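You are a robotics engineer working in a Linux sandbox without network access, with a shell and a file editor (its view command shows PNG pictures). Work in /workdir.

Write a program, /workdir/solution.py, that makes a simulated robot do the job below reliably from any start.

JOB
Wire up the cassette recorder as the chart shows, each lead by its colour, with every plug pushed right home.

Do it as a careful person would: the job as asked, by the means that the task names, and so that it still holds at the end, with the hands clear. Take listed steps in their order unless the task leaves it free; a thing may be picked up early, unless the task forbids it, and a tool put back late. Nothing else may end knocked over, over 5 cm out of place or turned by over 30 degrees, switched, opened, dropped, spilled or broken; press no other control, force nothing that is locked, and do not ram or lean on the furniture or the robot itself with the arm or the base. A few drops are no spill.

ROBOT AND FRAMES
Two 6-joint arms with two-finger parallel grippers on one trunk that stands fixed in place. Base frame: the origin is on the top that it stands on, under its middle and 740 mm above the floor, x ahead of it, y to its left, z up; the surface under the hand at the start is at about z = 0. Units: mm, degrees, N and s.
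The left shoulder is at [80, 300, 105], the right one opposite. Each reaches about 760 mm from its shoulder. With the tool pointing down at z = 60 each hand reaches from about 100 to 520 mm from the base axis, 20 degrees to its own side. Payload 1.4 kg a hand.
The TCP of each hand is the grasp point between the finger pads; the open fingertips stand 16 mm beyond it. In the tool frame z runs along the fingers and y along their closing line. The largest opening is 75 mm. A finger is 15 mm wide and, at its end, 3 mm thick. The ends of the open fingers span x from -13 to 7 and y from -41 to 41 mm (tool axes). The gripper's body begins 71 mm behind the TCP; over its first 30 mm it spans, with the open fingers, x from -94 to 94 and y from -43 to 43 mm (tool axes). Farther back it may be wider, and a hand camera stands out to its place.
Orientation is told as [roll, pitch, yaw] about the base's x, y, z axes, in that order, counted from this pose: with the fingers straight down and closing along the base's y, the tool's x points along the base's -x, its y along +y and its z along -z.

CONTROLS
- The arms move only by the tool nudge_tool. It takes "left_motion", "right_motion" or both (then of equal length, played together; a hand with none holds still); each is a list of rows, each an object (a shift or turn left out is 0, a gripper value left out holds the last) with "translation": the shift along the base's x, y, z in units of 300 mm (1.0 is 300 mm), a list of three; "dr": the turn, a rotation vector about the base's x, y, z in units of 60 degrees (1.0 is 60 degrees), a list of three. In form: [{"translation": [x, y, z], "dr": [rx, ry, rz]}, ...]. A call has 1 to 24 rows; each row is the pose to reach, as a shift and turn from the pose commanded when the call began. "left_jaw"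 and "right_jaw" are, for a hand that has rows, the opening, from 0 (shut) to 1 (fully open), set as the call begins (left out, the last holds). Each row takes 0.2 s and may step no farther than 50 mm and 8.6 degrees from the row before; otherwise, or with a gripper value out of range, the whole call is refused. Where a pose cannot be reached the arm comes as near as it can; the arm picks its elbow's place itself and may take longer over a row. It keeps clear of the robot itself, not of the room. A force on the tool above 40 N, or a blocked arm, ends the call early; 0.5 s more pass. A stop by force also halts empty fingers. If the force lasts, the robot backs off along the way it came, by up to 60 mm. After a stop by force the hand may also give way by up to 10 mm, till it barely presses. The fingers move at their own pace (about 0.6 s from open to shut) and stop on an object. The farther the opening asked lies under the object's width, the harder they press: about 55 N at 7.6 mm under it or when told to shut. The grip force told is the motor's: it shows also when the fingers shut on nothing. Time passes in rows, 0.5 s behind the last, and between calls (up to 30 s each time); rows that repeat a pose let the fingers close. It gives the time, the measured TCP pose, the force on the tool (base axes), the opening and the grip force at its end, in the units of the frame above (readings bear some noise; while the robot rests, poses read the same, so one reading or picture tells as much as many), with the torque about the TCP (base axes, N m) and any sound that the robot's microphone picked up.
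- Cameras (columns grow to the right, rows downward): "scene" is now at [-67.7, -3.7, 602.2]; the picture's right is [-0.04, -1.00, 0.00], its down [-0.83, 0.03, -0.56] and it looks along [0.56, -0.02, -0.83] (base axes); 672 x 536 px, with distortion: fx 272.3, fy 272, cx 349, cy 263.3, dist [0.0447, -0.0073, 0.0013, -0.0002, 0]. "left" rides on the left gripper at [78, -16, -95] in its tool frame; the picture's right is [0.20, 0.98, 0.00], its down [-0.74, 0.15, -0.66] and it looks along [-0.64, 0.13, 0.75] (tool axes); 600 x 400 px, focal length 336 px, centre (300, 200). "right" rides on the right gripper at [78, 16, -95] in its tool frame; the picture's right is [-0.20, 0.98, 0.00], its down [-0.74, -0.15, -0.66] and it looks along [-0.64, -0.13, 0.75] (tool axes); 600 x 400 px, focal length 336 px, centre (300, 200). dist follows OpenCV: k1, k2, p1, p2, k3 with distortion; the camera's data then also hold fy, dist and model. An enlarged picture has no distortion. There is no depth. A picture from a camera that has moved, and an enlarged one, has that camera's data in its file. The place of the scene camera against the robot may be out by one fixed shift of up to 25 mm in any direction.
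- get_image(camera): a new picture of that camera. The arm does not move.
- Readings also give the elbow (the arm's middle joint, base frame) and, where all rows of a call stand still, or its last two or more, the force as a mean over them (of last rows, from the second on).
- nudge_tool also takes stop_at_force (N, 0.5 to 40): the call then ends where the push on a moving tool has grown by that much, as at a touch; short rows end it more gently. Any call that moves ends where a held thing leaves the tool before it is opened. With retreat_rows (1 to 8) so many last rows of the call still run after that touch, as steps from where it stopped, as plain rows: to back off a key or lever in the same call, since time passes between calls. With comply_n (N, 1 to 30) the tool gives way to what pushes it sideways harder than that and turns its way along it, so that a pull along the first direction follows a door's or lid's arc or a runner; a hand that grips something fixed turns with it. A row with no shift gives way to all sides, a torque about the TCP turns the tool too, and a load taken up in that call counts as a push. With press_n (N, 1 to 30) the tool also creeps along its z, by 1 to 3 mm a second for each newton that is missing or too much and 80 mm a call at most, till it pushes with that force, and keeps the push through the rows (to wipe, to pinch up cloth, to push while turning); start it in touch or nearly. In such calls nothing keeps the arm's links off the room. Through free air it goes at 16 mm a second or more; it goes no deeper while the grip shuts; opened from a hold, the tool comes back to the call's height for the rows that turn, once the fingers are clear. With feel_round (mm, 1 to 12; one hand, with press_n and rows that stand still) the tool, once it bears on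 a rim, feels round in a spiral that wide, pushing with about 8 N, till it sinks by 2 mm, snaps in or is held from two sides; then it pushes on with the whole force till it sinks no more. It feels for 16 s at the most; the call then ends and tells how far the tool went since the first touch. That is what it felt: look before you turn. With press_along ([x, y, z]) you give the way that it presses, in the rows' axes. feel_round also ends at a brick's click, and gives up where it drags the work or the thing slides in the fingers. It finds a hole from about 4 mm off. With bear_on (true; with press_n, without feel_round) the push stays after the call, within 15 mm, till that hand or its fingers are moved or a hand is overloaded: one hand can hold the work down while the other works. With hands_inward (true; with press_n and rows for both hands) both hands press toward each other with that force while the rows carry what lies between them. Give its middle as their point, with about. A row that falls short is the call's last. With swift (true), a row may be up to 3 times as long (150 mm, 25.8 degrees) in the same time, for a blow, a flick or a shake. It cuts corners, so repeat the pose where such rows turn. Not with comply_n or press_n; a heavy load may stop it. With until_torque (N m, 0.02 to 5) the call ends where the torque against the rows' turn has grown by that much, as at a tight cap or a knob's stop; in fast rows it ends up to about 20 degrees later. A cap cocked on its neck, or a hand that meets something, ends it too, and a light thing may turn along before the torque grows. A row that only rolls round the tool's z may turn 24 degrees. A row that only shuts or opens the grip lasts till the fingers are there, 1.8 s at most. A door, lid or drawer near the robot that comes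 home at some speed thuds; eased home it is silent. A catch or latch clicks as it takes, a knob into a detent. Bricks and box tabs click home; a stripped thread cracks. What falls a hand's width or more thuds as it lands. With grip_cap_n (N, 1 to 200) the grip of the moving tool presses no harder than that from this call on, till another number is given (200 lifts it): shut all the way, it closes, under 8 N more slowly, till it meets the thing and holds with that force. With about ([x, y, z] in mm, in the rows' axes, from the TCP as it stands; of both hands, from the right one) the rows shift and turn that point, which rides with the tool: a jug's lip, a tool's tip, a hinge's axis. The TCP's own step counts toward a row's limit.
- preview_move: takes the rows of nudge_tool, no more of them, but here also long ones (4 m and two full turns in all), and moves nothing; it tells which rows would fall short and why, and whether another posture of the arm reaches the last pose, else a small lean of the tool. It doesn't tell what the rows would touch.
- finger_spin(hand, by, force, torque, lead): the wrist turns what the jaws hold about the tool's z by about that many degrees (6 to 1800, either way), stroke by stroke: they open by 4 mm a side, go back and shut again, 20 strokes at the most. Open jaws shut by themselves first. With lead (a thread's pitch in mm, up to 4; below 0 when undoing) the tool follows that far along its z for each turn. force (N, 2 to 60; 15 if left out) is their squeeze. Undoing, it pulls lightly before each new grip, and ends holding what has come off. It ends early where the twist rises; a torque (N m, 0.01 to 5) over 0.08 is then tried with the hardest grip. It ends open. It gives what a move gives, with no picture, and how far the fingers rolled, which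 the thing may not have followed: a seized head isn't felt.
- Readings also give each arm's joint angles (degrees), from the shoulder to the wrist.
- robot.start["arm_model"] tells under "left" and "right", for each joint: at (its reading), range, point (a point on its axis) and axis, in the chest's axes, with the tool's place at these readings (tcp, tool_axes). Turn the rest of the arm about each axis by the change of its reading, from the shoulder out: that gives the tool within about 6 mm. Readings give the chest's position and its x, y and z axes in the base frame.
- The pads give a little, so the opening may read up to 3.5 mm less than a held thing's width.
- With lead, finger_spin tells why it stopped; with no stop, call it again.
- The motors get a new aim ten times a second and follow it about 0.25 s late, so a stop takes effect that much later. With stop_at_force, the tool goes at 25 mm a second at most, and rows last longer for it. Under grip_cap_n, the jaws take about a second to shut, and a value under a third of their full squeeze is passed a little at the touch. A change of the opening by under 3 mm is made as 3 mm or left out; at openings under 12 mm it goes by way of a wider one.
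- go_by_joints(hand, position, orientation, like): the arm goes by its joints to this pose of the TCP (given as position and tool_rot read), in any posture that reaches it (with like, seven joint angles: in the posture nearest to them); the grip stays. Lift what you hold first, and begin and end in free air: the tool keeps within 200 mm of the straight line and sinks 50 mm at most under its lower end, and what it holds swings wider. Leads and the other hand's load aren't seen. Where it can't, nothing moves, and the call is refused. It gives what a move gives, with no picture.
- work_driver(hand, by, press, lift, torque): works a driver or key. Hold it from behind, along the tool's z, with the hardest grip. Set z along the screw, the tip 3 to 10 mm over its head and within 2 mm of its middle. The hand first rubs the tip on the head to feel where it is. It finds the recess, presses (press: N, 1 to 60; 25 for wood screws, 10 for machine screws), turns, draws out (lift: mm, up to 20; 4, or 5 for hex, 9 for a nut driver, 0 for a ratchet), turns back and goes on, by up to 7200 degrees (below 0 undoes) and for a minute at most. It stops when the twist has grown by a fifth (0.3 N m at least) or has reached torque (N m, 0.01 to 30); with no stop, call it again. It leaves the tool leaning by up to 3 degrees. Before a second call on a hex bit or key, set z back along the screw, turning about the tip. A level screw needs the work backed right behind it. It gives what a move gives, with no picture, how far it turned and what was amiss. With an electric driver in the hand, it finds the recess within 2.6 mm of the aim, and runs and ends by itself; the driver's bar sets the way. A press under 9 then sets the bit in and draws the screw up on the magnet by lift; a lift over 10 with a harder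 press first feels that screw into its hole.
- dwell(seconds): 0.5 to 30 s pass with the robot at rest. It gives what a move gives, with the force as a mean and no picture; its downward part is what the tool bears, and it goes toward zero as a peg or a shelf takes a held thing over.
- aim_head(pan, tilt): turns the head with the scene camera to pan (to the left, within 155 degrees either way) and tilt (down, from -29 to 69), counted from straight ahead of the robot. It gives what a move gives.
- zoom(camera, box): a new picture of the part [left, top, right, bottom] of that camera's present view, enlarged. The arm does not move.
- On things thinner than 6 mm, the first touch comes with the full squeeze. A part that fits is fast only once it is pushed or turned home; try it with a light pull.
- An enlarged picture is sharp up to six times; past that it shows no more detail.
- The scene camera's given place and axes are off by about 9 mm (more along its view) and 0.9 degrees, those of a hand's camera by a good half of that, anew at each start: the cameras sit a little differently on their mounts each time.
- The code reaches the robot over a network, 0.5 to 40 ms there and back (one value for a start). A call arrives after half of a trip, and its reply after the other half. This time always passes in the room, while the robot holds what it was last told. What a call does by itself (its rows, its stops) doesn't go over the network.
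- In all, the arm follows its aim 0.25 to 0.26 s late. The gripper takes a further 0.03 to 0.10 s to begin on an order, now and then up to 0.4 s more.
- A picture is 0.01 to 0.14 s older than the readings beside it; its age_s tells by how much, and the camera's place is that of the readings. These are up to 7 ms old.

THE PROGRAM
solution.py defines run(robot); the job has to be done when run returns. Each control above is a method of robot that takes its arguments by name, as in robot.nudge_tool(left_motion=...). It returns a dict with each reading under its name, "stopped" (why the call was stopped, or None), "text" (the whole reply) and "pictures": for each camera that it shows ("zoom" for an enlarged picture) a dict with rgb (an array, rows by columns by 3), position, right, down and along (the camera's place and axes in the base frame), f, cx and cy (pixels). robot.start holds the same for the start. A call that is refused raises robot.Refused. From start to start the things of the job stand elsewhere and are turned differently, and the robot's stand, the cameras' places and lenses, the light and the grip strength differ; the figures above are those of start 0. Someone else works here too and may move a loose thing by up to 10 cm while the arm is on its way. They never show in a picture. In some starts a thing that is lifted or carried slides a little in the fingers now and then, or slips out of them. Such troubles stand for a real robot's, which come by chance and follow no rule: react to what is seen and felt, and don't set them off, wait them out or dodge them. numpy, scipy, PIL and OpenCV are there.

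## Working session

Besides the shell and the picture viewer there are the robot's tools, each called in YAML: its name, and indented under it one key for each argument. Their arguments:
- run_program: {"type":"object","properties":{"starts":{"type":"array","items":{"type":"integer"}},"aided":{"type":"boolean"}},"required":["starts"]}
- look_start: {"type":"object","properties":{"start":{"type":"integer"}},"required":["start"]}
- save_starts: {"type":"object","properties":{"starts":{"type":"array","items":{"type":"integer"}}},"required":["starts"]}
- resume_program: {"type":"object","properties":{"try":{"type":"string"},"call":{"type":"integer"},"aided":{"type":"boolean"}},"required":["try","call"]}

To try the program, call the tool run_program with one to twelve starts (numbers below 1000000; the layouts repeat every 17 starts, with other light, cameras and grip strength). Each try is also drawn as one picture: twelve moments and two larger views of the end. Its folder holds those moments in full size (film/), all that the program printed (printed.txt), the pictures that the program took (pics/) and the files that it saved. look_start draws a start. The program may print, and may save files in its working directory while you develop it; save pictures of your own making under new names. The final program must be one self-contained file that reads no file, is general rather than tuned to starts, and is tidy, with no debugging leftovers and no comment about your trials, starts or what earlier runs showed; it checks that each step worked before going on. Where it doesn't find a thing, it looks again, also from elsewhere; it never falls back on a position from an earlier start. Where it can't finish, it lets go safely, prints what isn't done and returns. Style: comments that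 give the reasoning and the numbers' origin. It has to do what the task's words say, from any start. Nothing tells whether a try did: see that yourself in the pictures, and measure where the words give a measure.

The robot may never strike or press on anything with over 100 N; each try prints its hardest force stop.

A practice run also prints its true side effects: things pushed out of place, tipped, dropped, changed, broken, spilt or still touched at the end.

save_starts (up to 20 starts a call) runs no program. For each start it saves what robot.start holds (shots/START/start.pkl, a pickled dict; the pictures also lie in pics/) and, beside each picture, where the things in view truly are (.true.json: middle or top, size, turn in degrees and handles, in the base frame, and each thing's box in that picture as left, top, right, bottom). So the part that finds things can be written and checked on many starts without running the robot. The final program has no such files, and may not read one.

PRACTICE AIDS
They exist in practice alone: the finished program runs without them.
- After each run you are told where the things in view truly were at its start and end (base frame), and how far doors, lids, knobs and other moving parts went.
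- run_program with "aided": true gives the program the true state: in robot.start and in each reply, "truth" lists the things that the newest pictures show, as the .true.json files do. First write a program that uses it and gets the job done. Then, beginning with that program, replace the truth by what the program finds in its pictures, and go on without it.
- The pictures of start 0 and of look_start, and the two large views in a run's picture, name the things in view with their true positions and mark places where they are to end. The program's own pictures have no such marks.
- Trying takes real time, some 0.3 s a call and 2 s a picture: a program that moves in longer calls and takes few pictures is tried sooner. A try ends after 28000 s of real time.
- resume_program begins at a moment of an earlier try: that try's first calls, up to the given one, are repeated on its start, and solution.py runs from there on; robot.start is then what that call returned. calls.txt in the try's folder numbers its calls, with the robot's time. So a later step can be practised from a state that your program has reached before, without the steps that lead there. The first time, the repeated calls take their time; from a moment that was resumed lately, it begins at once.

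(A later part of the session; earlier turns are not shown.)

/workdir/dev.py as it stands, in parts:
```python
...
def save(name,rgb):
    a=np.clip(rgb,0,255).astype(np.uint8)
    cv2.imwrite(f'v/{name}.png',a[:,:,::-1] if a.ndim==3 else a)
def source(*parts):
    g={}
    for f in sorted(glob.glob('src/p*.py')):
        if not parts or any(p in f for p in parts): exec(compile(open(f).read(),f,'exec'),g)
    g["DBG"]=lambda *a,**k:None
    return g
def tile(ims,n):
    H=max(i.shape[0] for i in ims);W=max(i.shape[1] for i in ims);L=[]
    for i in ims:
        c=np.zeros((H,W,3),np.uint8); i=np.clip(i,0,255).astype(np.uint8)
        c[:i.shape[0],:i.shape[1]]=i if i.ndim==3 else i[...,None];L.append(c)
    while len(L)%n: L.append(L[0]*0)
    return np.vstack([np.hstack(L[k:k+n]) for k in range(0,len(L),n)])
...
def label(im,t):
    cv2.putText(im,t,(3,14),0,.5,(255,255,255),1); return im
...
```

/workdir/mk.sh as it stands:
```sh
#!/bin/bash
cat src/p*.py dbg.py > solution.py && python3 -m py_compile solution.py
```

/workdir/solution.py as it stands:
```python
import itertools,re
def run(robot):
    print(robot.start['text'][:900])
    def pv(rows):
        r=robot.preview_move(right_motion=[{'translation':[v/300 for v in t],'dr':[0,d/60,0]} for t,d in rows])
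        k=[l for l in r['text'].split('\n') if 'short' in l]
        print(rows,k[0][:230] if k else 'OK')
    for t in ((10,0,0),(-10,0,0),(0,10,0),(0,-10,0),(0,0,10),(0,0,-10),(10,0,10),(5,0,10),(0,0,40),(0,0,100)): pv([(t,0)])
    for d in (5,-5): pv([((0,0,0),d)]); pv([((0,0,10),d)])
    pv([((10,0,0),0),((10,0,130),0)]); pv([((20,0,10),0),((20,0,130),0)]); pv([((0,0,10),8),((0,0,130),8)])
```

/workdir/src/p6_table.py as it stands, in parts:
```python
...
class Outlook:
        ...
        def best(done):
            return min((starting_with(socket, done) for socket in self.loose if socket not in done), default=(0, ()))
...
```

```bash
cd /workdir && ./mk.sh && cat sm.py | head -70 && python3 sm.py 023_start48 | cut -c1-260
```

```text
import sys,re
# one line per attempt; -q: only the lines with something amiss
q='-q' in sys.argv
for run in [a for a in sys.argv[1:] if a[0]!='-']:
    print('==',run)
    lines=[];line='';bad=False
    def flush():
        if line and (bad or not q): print(line)
    for l in open(f'runs/{run}/log.txt'):
        n,tag,rest=l.rstrip().split(' ',2)
        rest=re.sub(r'[()\[\],]','',rest); rest=re.sub(r' +',' ',rest).strip(); w=rest.split()
        if tag=='table':
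            g=re.findall(r'(\d+):(-?[\d.]+)',rest); last=rest
            if line and len(g)<=seated: bad=True
            flush(); seated=len(g); bad=seated+int(w[-1])<12
            line=f'{n} T{len(g)}+{w[-1]}'+''.join(f' !{a}:{b}' for a,b in g if float(b)>0.7)
        elif tag=='plan': line+=f' {w[5]}({float(w[1]):.0f},{float(w[2]):.0f},{w[4]}){w[6][0]} c{w[7]}/{w[8]} r{w[-1]}'
        elif tag=='down':
            if abs(float(w[1]))>2.5 or float(w[2])>1.5 or w[-1]=='False': line+=f' d({w[1]} {w[2]}{" blind"*(w[-1]=="False")})'
        elif tag=='width':
            if abs(float(w[0])-11.7)>.6: line+=' W'+w[0]
        elif tag=='held':
            t=f' H({float(w[0]):.0f} {float(w[2]):.0f} {float(w[3]):.0f} {float(w[4]):.2f}'+(f' s{w[5]}' if float(w[5])<.7 else '')+')'
            line+=t
        elif tag=='line':
            e=(float(w[1])**2+float(w[2])**2)**.5
            if e>=1.2: line+=f' L{e:.1f}'
        elif tag=='enter':
            if ' E(' in line: bad=True
            line+=f' E({w[0]} {w[1]} {w[2]})'
        elif tag=='push': line+=' P'+w[-1]
        elif tag in('seat','lying'): pass
        elif tag=='pinch': line+=f' PINCH[{rest}]'; bad=True
        elif tag=='look': line+=' LF' if 'None' in l else ''
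        else: line+=f' {tag.upper()}[{rest[:60]}]'; bad=True
    print(line, last[last.index('poses'):] if w[-1]!='0' else '')
== 023_start48
21 T0+12 0(-129,315,27)l c0.0/0 r2.12 H(26 -10 -0 0.66) L1.5 E(7.3 0. 0.1) P20/23N:-0.2
58 T1+11 3(-57,231,-5)l c0.03/0 r2.42 H(27 -11 2 0.52) L1.4 E(8.2 0.4 -0.1) P20/17N:-0.5
94 T2+10 1(-67,163,-43)l c0.05/0 r2.23 H(24 -10 1 0.58) L1.4 E(5.6 0. 0.) P20/23N:0.6
130 T3+9 2(-54,73,0)l c0.02/0 r2.86 SHIFT[4 left -102.8 116.5 -47 -95. 91. -47 -14 -25. 0. 21.0] SLIDE[0 -10 0]
155 T3+9 5(-54,13,0)r c0.01/0 r2.19 H(28 -10 0 0.70) L1.9 L1.6 L1.8 E(3.7 -0.4 0.4) P20/19N:-0.1
193 T4+8 2(-46,82,8)l c0.21/0 r2.2 H(25 -11 1 0.51) E(3.7 -0.2 -0.3) P32/33N:2.0
229 T5+7 4(-95,92,-51)l c0.49/0 r2.24 SLIDE[10 0 0] H(26 -10 1 0.57) E(5. 0.3 0.3) P20/19N:0.9
261 T6+6 6(-123,-0,18)r c0.01/0 r1.67 H(27 -10 0 0.71) L1.7 E(7. -0.3 0.2) P20/20N:0.5
295 T7+5 8(-128,-219,5)N c0.01/0 r2.13 SHIFT[8 right -128.5 -219.4 5 -95. -229.2 -10 -14 0. 0. 21.0]
318 T7+5 8(-94,-228,-11)r c0.01/0 r1.91 SHIFT[7 right -59.7 -128.4 -35 -125. -98.2 -4 -14 -25. 0. 21.0] SLIDE[0 -10 0] STOP[right None "right hand out of reach approached as far as the]
342 T7+5 11(-121,-283,-7)N c0.0/0 r2.91 SHIFT[11 right -120.9 -282.7 -7 -80. -267.4 12 -14 -25. 0. 31.0]
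365 T7+5 10(-132,-146,-44)r c0.19/0 r2.65 H(28 -10 0 0.65) L2.0 E(2.3 -0.7 -0.7) P24/19N:-0.9
400 T8+4 7(-13,-142,10)r c1.0/0 r2.05 SHIFT[7 right -12.9 -142.2 10 -50. -83. 35 -14 -46. 0. 21.0] d(2.9 2.2) SLIDE[-30 30 0]
423 T8+4 11(-77,-268,13)r c0.01/0 r2.27 H(27 -10 -0 0.65) L1.4 E(7.1 -0.4 0.2) P20/19N:-0.0
457 T9+3 9(-32,-116,5)r c1.0/0 r2.27 SHIFT[9 right -32.5 -115.9 5 -50. -172. -35 -5 -46. 0. 21.0] SLIDE[-20 -30 0] STOP[right stopped in row 2 right hand: the force on the tool pas] ASIDE[9 -50. -172. -35]
482 T9+3 8(-92,-208,40)r c1.0/0 r3.01 SHIFT[8 right -92. -207.9 40 -80. -247. 26 -32 -25. 0. 21.0] W6.2 SLIDE[20 20 0]
505 T9+3 7(-13,-143,15)r c1.0/0 r1.68 PINCH[1.5 3.3 12.5 3.3] SLIDE[-30 30 0] H(23 -11 2 0.62) L1.5 E(1.9 0.2 -0.7) P20/20N:0.4
539 T10+2 8(-74,-237,32)r c0.07/0 r1.75 SLIDE[-30 0 0] H(27 -11 2 0.49) L1.3 E(6.3 -0.9 -1.) P20/22N:-0.1
571 T11+1 9(-27,-25,43)N c1.56/0 r1.67 SHIFT[9 left -26.8 -25.1 43 -95. -72. -33 -32 -46. 0. 31.0] d(-0.8 15.4) W0.7
591 T11+1 9(-22,-30,35)N c1.28/1 r1.58 SHIFT[9 left -21.7 -29.9 35 -95. -62. -31 -22 -46. 0. 31.0] d(-1.9 15.9) W0.0
611 T11+1 9(-21,-32,36)N c1.22/2 r1.53 SHIFT[9 left -21.4 -31.8 36 -80. -62. -22 -32 -46. 0. 31.0] d(-3.1 22.4) W0.0
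631 T11+1 9(-20,-35,41)N c1.13/3 r1.51 SHIFT[9 left -19.7 -34.8 41 -65. -62. -12 -32 -46. 0. 31.0] W5.7 SLIDE[-40 10 0]
652 T11+1 9(-45,-12,57)r c2.01/0 r1.59 PINCH[4.6 8.3 14.8 3.2] d(1.1 3.1) H(20 -9 -1 0.38 s0.44) ASIDE[9 -80. -122. -35]
676 T11+1 9(-73,-134,-56)r c1.23/0 r1.51 SHIFT[9 left -72.7 -134.3 -56 -95. -62. -31 -32 -25. 0. 21.0]
697 T11+1 9(-69,-96,-39)r c1.03/0 r1.09 SHIFT[9 left -69.1 -95.5 -39 -110. -62. -41 -5 -25. 0. 21.0]
718 T11+1 9(-95,-101,-71)N c1.03/0 r1.51 SHIFT[9 left -94.9 -101.3 -71 -95. -62. -31 -5 -25. 0. 21.0] SLIDE[0 -10 0]
739 T11+1 9(-77,-99,-58)N c1.04/0 r1.34 SHIFT[9 left -77.3 -98.8 -58 -65. -82. -17 -14 -25. 0. 21.0] d(3.3 1.1)
760 T11+1 9(-62,-85,-32)r c1.04/0 r1.04 PINCH[3.0 6.6 12.2 6.4] d(4.8 2.) SLIDE[-10 -10 0] H(31 -13 2 0.60) ASIDE[9 -80. -102. -30]
784 T11+1 9(-79,-111,-53)r c1.04/0 r1.27 SHIFT[9 right -79.1 -111.4 -53 -50. -102. -15 -14 -25. 0. 21.0] d(3.5 1.4) SLIDE[-10 0 0]
805 T11+1 9(-52,-103,-34)r c1.14/1 r1.14 SHIFT[9 left -52.5 -102.6 -34 -50. -192. -41 -14 -46. 0. 21.0] SLIDE[0 10 0]
826 T11+1 9(-63,-186,-75)N c0.49/0 r1.03 SHIFT[9 right -62.9 -185.5 -75 -50. -212. -46 -14 -25. 0. 21.0]
847 T11+1 9(-61,-212,-90)N c0.12/0 r0.72 SHIFT[9 right -60.9 -211.7 -90 -50. -192. -65 -14 -25. 0. 21.0] LF LF d(1.4 -0. blind) SLIDE[-20 0 0]
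868 T11+1 poses 9@-51/-193/-79/0 loose 1
```

```bash
cd /workdir && cat tv.py; python3 sm.py 023_start60 | cut -c1-260 | tail -12
```

```text
# tv.py run:n[:half] ... -> tiles of table pictures (half l/r)
from dev import *
import sys
ims=[]
for a in sys.argv[1:]:
    r,n,*h=a.split(':'); r=r if '_' in r else sorted(glob.glob(f'runs/*_start{r}'))[-1][5:]
    im=cv2.imread(f'runs/{r}/d{int(n):04d}_table.jpg')[:,:,::-1]
    im=im[:220,160:580] if h==['l'] else im[:220,500:920] if h==['r'] else im[:220,330:750]
    ims.append(label(cv2.resize(im,None,fx=1.25,fy=1.25,interpolation=cv2.INTER_CUBIC),a))
save('a',tile(ims,3))
128 T3+9 5(-53,4,-45)l c0.04/0 r1.59 H(26 -11 0 0.64) L1.8 L1.2 E(4.2 -0.3 0.2) P20/21N:0.6
165 T4+8 9(-93,-86,11)r c0.03/0 r1.41 H(26 -10 0 0.71) L1.7 E(6.4 -0.4 0.5) P20/21N:0.0
200 T5+7 6(-100,-25,46)r c0.0/0 r1.82 H(26 -11 1 0.61) L1.6 L1.4 E(4.2 -0.4 -0.5) P24/23N:0.1
237 T6+6 7(-50,-154,5)r c1.01/0 r1.9 SHIFT[7 right -49.6 -154.4 5 -50. -91.4 13 -14 -25. 0. 21.0] d(1. 14.) W0.0
259 T6+6 !9:0.8 PROUD[9 right 0] d(1.8 3.) P20/18N:0.6
284 T6+6 3(-53,289,-3)l c0.0/0 r1.95 H(27 -10 -0 0.64) E(4.6 -0.5 0.4) P20/19N:0.8
316 T7+5 0(-64,329,59)l c0.0/0 r1.94 H(28 -10 -0 0.54) E(8.1 -0.4 0.2) P20/23N:-0.1
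347 T8+4 10(-86,-222,-67)N c0.09/0 r1.75 SHIFT[10 right -86.3 -222.1 -67 -50. -248.2 -60 -14 -25. 0. 21.0] LF
369 T8+4 7(-49,-244,-58)r c0.02/0 r1.3 H(27 -9 -2 0.58) L1.6 L2.6 L3.4 ASIDE[7 -95. -218.1 -35]
400 T8+4 10(-11,-418,-38)N c0.0/0 r1.71 11(-98,-302,10)N c0.0/0 r1.71 SHIFT[11 right -98.1 -301.5 10 -80. -303.5 16 -14 -25. 0. 21.0]
423 T8+4 10(-11,-418,-38)N c0.0/0 r1.69 11(-82,-303,17)r c0.0/0 r1.69 H(28 -10 -0 0.63) L1.3 E(5.9 -0.4 0.3) P20/20N:-0.1
457 T9+3 10(-11,-418,-38)N c0.0/0 r1.57 8(-97,-242,24)r c0.28/0 r1.84 PINCH[1.5 1.5 12.2 8.4] STOP[right None "right hand out of reach approached as far as the] STOP[right None "right hand out of reach approached as far as the] STOP[right None "right hand out 
```

```bash
cd /workdir && python3 tv.py 48:295:r 48:318:r 48:342:r 48:365:r 48:400:r 48:423:r 48:457:r 48:482:r 48:505:r 48:539:r 48:571:m 48:652:m
```

```text
(no output)
```

View /workdir/v/a.png

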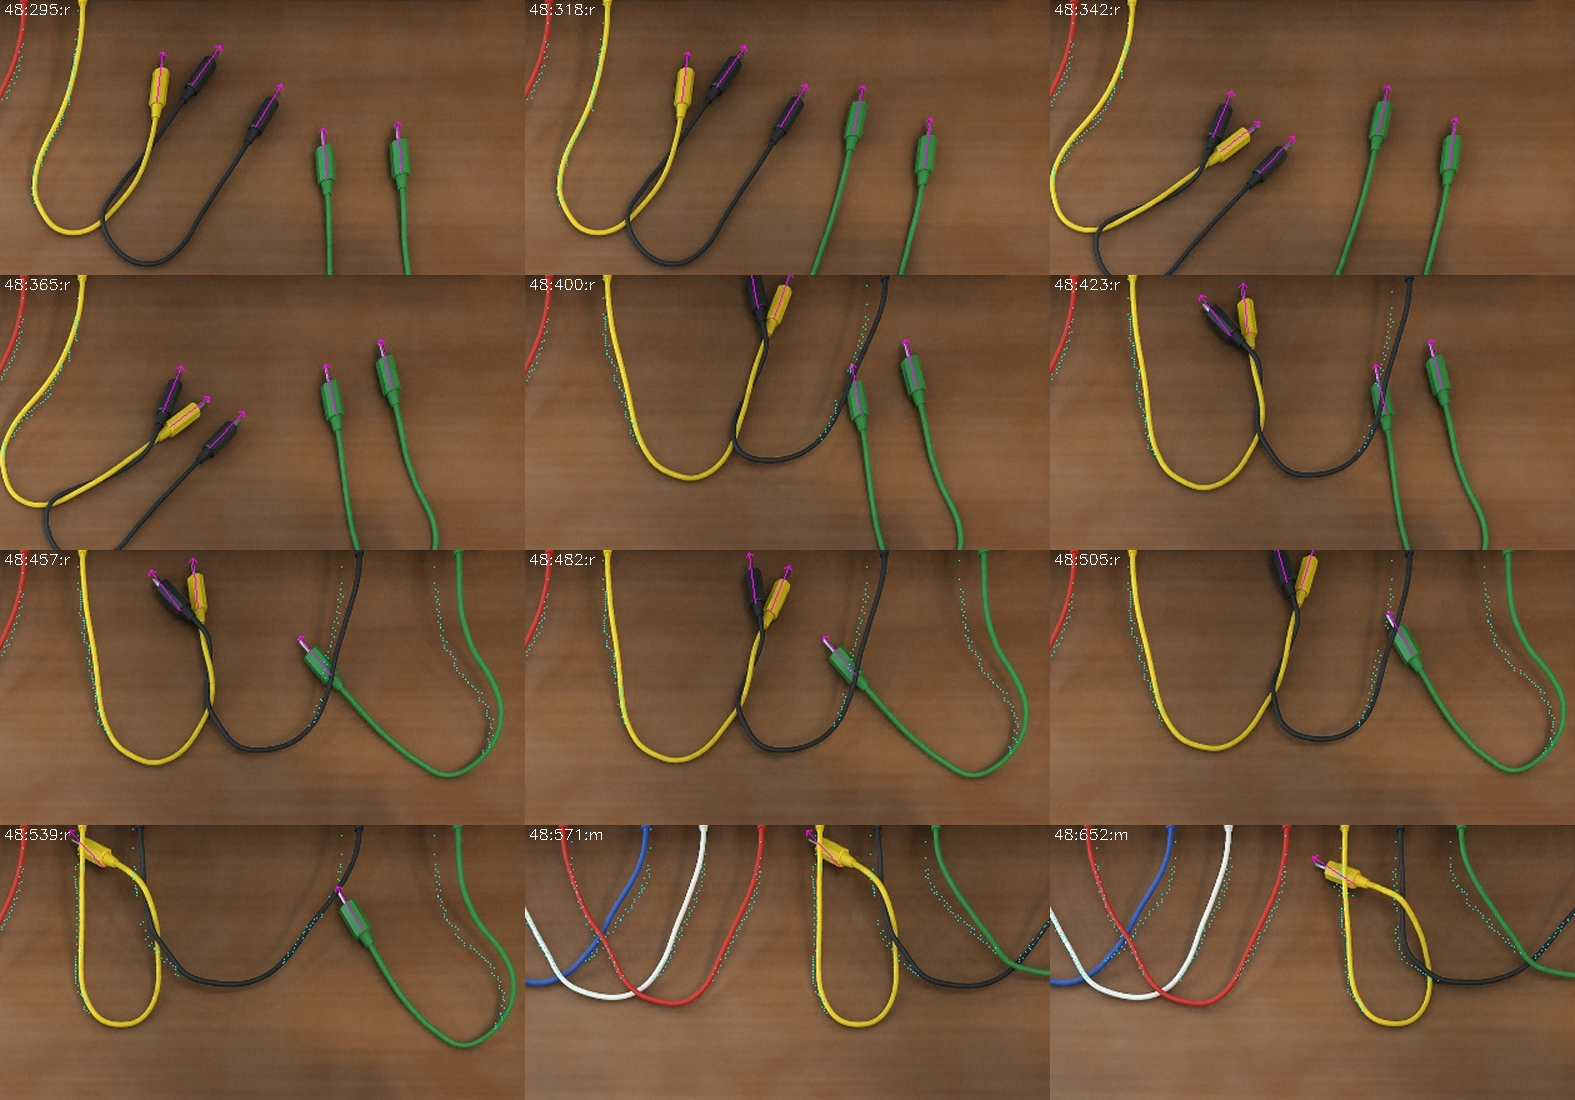

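```bash
cd /workdir && python3 -c "
from dev import *
ims=[cv2.imread(f'runs/023_start60/d{n:04d}_table.jpg')[:230,560:,::-1] for n in (369,400,457)]
save('a',tile(ims,3))" && grep -n "lying (black" runs/023_start60/log.txt | tail -6; sed -n '/^457 /,$p' runs/023_start60/log.txt | cut -c1-250
```

```text
154:314 lying (black, 2, [1.63, 1.51, 1.37, 1.14, 1.02])
172:345 lying (black, 2, [1.69, 1.49, 1.28, 1.19, 0.84])
188:367 lying (black, 2, [1.49, 1.37, 1.32, 1.19, 0.89])
207:398 lying (black, 2, [1.51, 1.37, 1.19, 0.89])
223:421 lying (black, 2, [1.5, 1.36, 1.16, 0.89])
244:455 lying (black, 2, [1.52, 1.35, 1.3, 1.14, 0.96])
457 table (gaps, 0:-0.3 1:0.0 2:-0.5 3:-0.2 4:-0.1 5:-0.5 6:0.3 9:0.2 11:-0.8, poses, 7@-45/-190/-45/12 8@-97/-242/24/6 10@-11/-418/-38/18, loose, 3)
458 plan (black, ([ -10.7, -418.3,    6. ]), -38, 10, None, 0.0, 0, (10, 7, 8), 1.57)
459 plan (green, ([ -96.9, -242. ,    6. ]), 24, 8, right, 0.28, 0, (8, 10, 7), 1.84)
462 pinch ((1.5), (1.5), 12.2, 8.4)
463 stop (right, None, ["right hand out of reach, approached as far as the arm can: row 9 (row 9: the arm would meet the robots body; short by 4.0 mm and 2.0 degrees)"], ([2.3, 0.1, 5.6]))
464 stop (right, None, ["right hand out of reach, approached as far as the arm can: row 1 (row 1: the arm would meet the robots body; short by 9.0 mm and 0.0 degrees)"], ([ 0.7, -1.5,  8.5]))
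465 stop (right, None, ["right hand out of reach, approached as far as the arm can: row 1 (row 1: the arm would meet the robots body; short by 15.0 mm and 0.0 degrees)"], ([ 0.5, -1.4,  7.7]))
466 stop (right, None, ["right hand out of reach, approached as far as the arm can: row 3 (row 3: the arm would meet the robots body; short by 11.0 mm and 0.0 degrees)"], ([1.1, 0.3, 0.5]))
```

View /workdir/v/a.png

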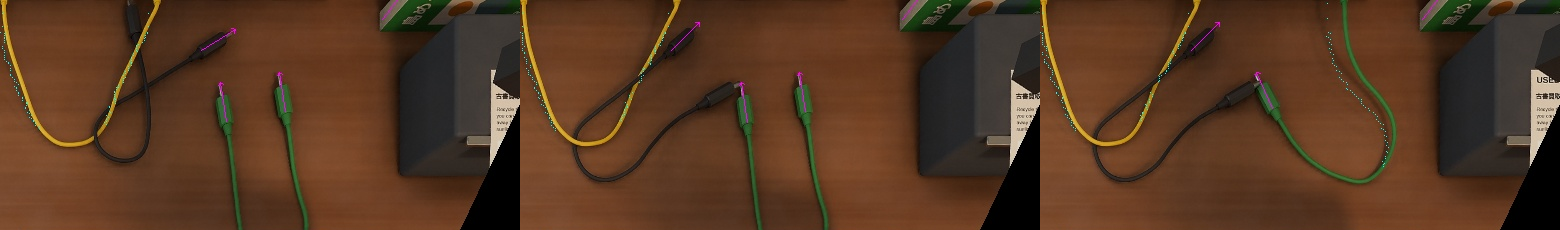

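```bash
cd /workdir && cat dev.py | head -40; sed -n 1,40p src/p2_rack.py; python3 - <<'E'
import glob,re,collections
# weakest true candidate and best false candidate for each colour
for run in sorted(glob.glob('runs/02[3]_*')+glob.glob('runs/019_*')):
    d=collections.defaultdict(lambda:[9,0])
    for l in open(run+'/log.txt'):
        m=re.match(r'\d+ lying \((\w+), (\d), \[(.*)\]',l)
        if m:
            s=[float(x) for x in m[3].split(',') if x]; n=int(m[2])
            if len(s)>=n: d[m[1]][0]=min(d[m[1]][0],s[n-1])
            else: d[m[1]][0]=0
            if len(s)>n: d[m[1]][1]=max(d[m[1]][1],s[n])
    print(run[5:],' '.join(f'{c[:3]} {v[0]:.2f}/{v[1]:.2f}' for c,v in d.items()))
E
```

```text
import json,glob,os,cv2,numpy as np
np.set_printoptions(precision=2,suppress=True,linewidth=200)
def load(path):
    d=json.load(open(path[:-4]+'.json')); d['rgb']=cv2.imread(path)[:,:,::-1].copy(); return d
def pics(run,kind=''): return [f for f in sorted(glob.glob(f'runs/{run}/pics/*{kind}.png'),key=lambda f:int(os.path.basename(f).split('_')[0]))]
def save(name,rgb):
    a=np.clip(rgb,0,255).astype(np.uint8)
    cv2.imwrite(f'v/{name}.png',a[:,:,::-1] if a.ndim==3 else a)
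def source(*parts):
    g={}
    for f in sorted(glob.glob('src/p*.py')):
        if not parts or any(p in f for p in parts): exec(compile(open(f).read(),f,'exec'),g)
    g["DBG"]=lambda *a,**k:None
    return g
def tile(ims,n):
    H=max(i.shape[0] for i in ims);W=max(i.shape[1] for i in ims);L=[]
    for i in ims:
        c=np.zeros((H,W,3),np.uint8); i=np.clip(i,0,255).astype(np.uint8)
        c[:i.shape[0],:i.shape[1]]=i if i.ndim==3 else i[...,None];L.append(c)
    while len(L)%n: L.append(L[0]*0)
    return np.vstack([np.hstack(L[k:k+n]) for k in range(0,len(L),n)])
def dump(g,f):
    import pickle
    c,png,fo,ce,R,p,qR,qp=pickle.load(open(f,'rb'))
    return c,g['View'](cv2.imdecode(png,1).astype(np.float32),fo,ce,g['Pose'](R,p)),g['Pose'](qR,qp)
def rebuild(g,run):
    """Scene camera pose, face views and base frame of a run, from its first pictures."""
    View,Pose=g['View'],g['Pose']
    fs=pics(run); i=[k for k,f in enumerate(fs) if f.endswith('_scene.png') and not os.path.basename(f).startswith('000')][0]
    cam=View.of(load(fs[i])); zs=[View.of(load(f)).at(cam.pose) for f in fs[i+1:i+7]]
    pose=g['find_rack'](zs[:3]); views=[v.at(pose) for v in zs[3:]]
    pose=g['refine_scene_pose'](views,pose)
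    rack=cam.pose@pose.inv()
    base=Pose(g['turn'](g['rotvec'](rack.R)*g['Z']),rack.p*[1,1,0]).inv()
    return cam.at(pose),[v.at(pose) for v in views],base
def overlay(g,view,colour,pose,size=400,half=32,centre=None):
    c=pose(-14*g['X']) if centre is None else centre
    v=g['crop'](view,c,half); k=size/v.rgb.shape[0]
    im=cv2.resize(np.clip(v.rgb,0,255).astype(np.uint8),(size,size),interpolation=cv2.INTER_CUBIC)
    pts,_,kind=g['plug_edges'](colour,pose.inv()(view.pose.p),1.5)
# ---------------------------------------------------------------- the rack of devices
# Rack frame: x into the devices' common front plane, y along it to the left from the recorder's
# middle, z up from the table.  All sizes are in mm, measured in straightened pictures.

SOCKET_NAMES = ["left speaker", "tuner OUT L", "tuner OUT R", "recorder OUT L", "recorder IN L",
                "recorder IN R", "recorder MIC", "recorder DC", "recorder OUT R", "microphone",
                "battery DC", "right speaker"]
SOCKET_Y = np.array([297.0, 221, 173, 110, 66, 22, -22, -66, -110, -168, -233, -307])
SOCKET_Z = 38.0
SOCKETS = np.column_stack([0 * SOCKET_Y, SOCKET_Y, 0 * SOCKET_Y + SOCKET_Z])
CONES = np.array([[0, 297.0, 96], [0, -307, 96]])  # the speakers' middles
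FACES = [(261, 333, 133), (142, 252, 103), (-132, 132, 131), (-194, -142, 79), (-262, -204, 83),
         (-343, -271, 133)]  # each device's front: from y, to y, top z
BOARD_TOP = 11.0
RING_LOOK = [(2.0, 20), (6.5, 85), (8.4, 185)]  # brightness up to each radius
CONE_LOOK = [(9.0, 25), (26.0, 42), (30.0, 20), (33.0, 65)]
FACE_GRID = Grid([0, 360, 140], -Y, -Z, (730, 140), 0.5)


def round_template(look, step):
    half = int(look[-1][0] / step)
    radius = np.hypot(*(np.indices((2 * half + 1,) * 2) - half)) * step
    image = np.full(radius.shape, float(look[-1][1]))
    for edge, value in look[-2::-1]:
        image += (value - image) * np.clip((edge - radius) / step + 0.5, 0, 1)
    return image.astype(np.float32), (radius <= look[-1][0]).astype(np.float32), half


def find_round(image, grid, look, least):
    """Points on the grid where a round mark of that look is seen, the clearest first."""
    template, mask, half = round_template(look, grid.step)
    score = cv2.matchTemplate(grey(image), template, cv2.TM_CCOEFF_NORMED, mask=mask)
    score = np.nan_to_num(score, nan=0, posinf=0, neginf=0)
    tops = (score == ndimage.maximum_filter(score, half)) & (score > least) & (score <= 1)
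    tops[[0, -1]] = tops[:, [0, -1]] = False
    places = sorted(zip(*np.nonzero(tops)), key=lambda place: -score[place])
    return np.array([grid.point(peak(score, *place) + half) for place in places]).reshape(-1, 3)


def find_rack(views):
019_start19 blu 2.08/0.00 whi 2.06/1.36 red 2.12/0.00 yel 2.47/1.69 bla 1.25/1.53 gre 2.39/1.52
019_start21 blu 2.22/0.00 whi 2.40/1.37 red 0.00/0.00 yel 2.39/1.34 bla 2.11/1.46 gre 2.49/1.18
019_start25 blu 2.18/0.00 whi 2.06/0.00 red 2.20/0.00 yel 2.01/1.39 bla 1.69/1.36 gre 1.79/1.55
019_start27 blu 2.24/0.00 whi 1.59/1.21 red 2.24/0.00 yel 2.09/1.65 bla 1.97/1.78 gre 2.42/0.00
019_start28 blu 2.27/0.00 whi 2.46/0.00 red 2.27/0.00 yel 2.38/0.00 bla 1.98/0.00 gre 2.14/0.00
019_start30 blu 2.08/0.00 whi 2.27/0.00 red 2.01/1.14 yel 2.37/1.68 bla 1.53/0.00 gre 2.16/1.51
019_start31 blu 1.82/1.56 whi 2.26/1.56 red 2.13/0.00 yel 2.29/1.65 bla 1.96/1.31 gre 2.27/1.66
019_start33 blu 1.81/0.00 whi 2.04/1.29 red 2.08/0.00 yel 2.45/0.00 bla 1.74/1.36 gre 2.42/1.58
019_start34 blu 2.19/0.00 whi 2.26/0.00 red 2.17/0.00 yel 2.24/1.51 bla 1.64/1.30 gre 2.37/1.33
019_start37 blu 2.20/0.00 whi 2.37/0.00 red 2.08/0.00 yel 2.48/1.83 bla 2.01/0.00 gre 2.39/0.00
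019_start41 blu 2.16/0.00 whi 1.89/1.49 red 1.69/0.00 yel 2.20/1.81 bla 1.88/1.67 gre 2.13/1.16
019_start43 blu 1.96/0.00 whi 1.79/0.00 red 2.26/0.00 yel 2.25/1.08 bla 1.42/1.35 gre 2.29/1.40
023_start18 blu 2.14/0.00 whi 2.26/0.00 red 2.09/0.00 yel 2.47/0.00 bla 1.35/1.52 gre 2.34/1.80
023_start22 blu 2.03/0.00 whi 1.98/0.00 red 2.26/0.00 yel 2.49/0.00 bla 1.74/0.00 gre 2.37/1.52
023_start23 blu 2.27/0.00 whi 2.49/0.00 red 2.26/1.64 yel 2.47/1.28 bla 2.06/0.00 gre 2.39/0.00
023_start32 blu 2.24/0.00 whi 2.39/1.30 red 2.24/0.00 yel 2.46/0.00 bla 2.03/1.52 gre 2.43/0.00
023_start36 blu 2.08/0.00 whi 2.13/0.00 red 2.12/0.00 yel 2.52/1.43 bla 1.20/1.00 gre 2.43/1.40
023_start42 blu 2.40/0.00 whi 2.30/0.00 red 2.22/0.00 yel 2.11/0.00 bla 1.99/1.20 gre 2.42/1.25
023_start44 blu 2.14/0.00 whi 1.92/1.52 red 1.95/1.57 yel 1.81/0.00 bla 1.79/0.00 gre 2.44/1.61
023_start46 blu 2.25/0.00 whi 2.42/1.26 red 2.12/0.00 yel 2.45/0.00 bla 1.92/0.00 gre 2.34/1.51
023_start47 blu 2.27/1.25 whi 2.19/1.35 red 2.16/0.00 yel 2.48/1.48 bla 1.81/1.18 gre 2.15/1.52
023_start48 blu 2.32/1.26 whi 2.32/1.21 red 2.24/1.30 yel 2.16/1.98 bla 1.97/1.62 gre 2.16/0.00
023_start58 blu 2.05/0.00 whi 1.87/0.00 red 2.10/0.00 yel 2.34/0.00 bla 1.86/1.14 gre 2.15/1.54
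023_start60 blu 2.21/0.00 whi 2.00/1.41 red 2.20/0.00 yel 2.51/1.17 bla 1.35/1.42 gre 2.44/1.58
```

```bash
cd /workdir && python3 - <<'E'
import glob,re,collections
from dev import *
g=source()
out=[]
for run in sorted(glob.glob('runs/02[3]_*')+glob.glob('runs/01[89]_*')):
    pend=None; best=None
    for l in open(run+'/log.txt'):
        m=re.match(r'\d+ lying \(black, (\d), \[(.*)\]',l)
        if m:
            s=[float(x) for x in m[2].split(',') if x]+[1,1,1]; n=int(m[1]); pend=(s[n-1]-max(s[n],1),s[:n+1])
        if ' table ' in l and pend:
            n=int(l.split()[0])
            if best is None or pend[0]<best[0]: best=(pend[0],run,n,pend[1])
            pend=None
    if best: out.append(best)
out.sort()
ims=[]
for m,run,n,s in out[:6]:
    print(round(m,2),run,n,s)
    im=cv2.imread(f'{run}/d{n:04d}_table.jpg')[:,:,::-1].astype(np.float32)
    around = cv2.medianBlur(im.astype(np.uint8), 41)
    contrast = np.linalg.norm(np.log((im + 12) / (around + 12.0)), axis=-1)
    like=g['likeness'](im,'black')*np.clip((contrast - 0.3) / 0.25, 0, 1)
    ims+= [label(np.clip(im[:190,500:1000]*1.5,0,255).astype(np.uint8).copy(),f'{run[5:]} {n}'),like[:190,500:1000]*255]
save('a',tile(ims,4))
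E
```

```text
0.05 runs/023_start60 369 [1.49, 1.37, 1.32]
0.07 runs/019_start43 355 [1.6, 1.42, 1.35]
0.19 runs/019_start19 474 [1.25, 1.06]
0.2 runs/023_start36 405 [1.2, 1]
0.23 runs/023_start18 430 [2.02, 1.75, 1.52]
0.25 runs/019_start27 21 [2.08, 2.03, 1.78]
```

View /workdir/v/a.png

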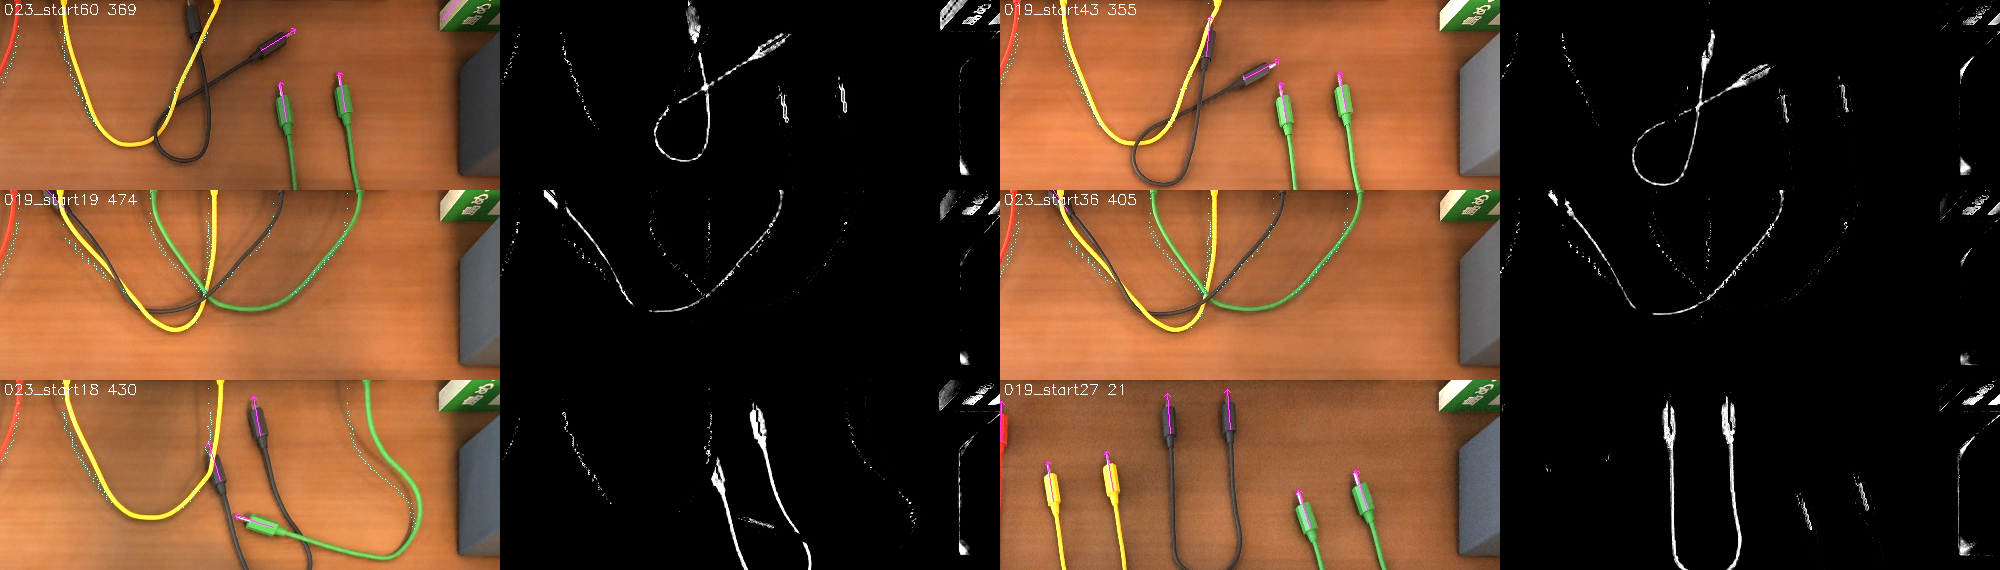

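```bash
cd /workdir && sed -n '/^457 /,/^470 /p' runs/023_start48/log.txt | grep -v " seat \| lying " | cut -c1-330 | head -9; grep -B6 -A2 "force on the tool" runs/023_start18/log.txt | cut -c1-300; ls runs/023_start48 | grep -v "^d0" ; grep -n "force on" runs/023_start48/calls.txt | cut -c1-200
```

```text
457 table (gaps, 0:-0.2 1:0.1 2:-0.3 3:-0.5 4:-0.2 5:-0.1 6:0.0 10:-0.3 11:-0.6, poses, 7@-39/-89/37/12 8@-92/-208/40/0 9@-33/-116/5/12, loose, 3)
458 plan (yellow, ([ -32.5, -115.9,    6. ]), 5, 9, right, 1.0, 0, (9, 7, 8), 2.27)
459 shift (9, right, ([ -32.5, -115.9]), 5, ([ -50., -172.]), -35, -5, ([-46.,   0.]), 21.0)
462 down (([1.2, 0.8, 1.3]), ([-1.2, -0.2,  1.8]), True)
463 width 11.6
464 slide [-20 -30   0]
465 stop (right, stopped in row 2 (right hand): the force on the tool passed its limit at 40 N (the readings are from after the stop); the commanded pose is now the measured one, [], ([-1. , -0.1, -0.1]))
466 aside (9, ([ -50., -172.]), -35)
238 lying (green, 2, [2.52, 2.5, 1.56])
239 table (gaps, 0:-0.4 1:-0.1 2:-0.4 3:-0.5 4:-0.0 5:-0.5, poses, 6@-106/-30/4/0 7@-69/-142/21/6 8@-151/-233/21/0 9@-102/-90/4/0 10@-47/-196/2/30 11@-129/-289/21/0, loose, 6)
240 plan (black, ([ -46.8, -196. ,    6. ]), 2, 10, right, 0.01, 0, (10, 7, 6, 9, 8, 11), 1.88)
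243 pinch ((10.1), (13.6), 0.0, 0.1)
244 down (([8.6, 1.5, 7.6]), ([ 0. ,  0.2, 11.1]), True)
245 width 0.0
246 stop (right, stopped in row 1 (right hand): the force on the tool passed its limit at 48 N (the readings are from after the stop); the commanded pose is now the measured one, [], ([ 0.1, -0.1,  0.1]))
247 seat (0, (-0.4), 0.42, 1.0)
248 seat (3, (-0.5), 0.41, 1.0)
calls.txt
film.png
log.txt
printed.txt
solution.py
```

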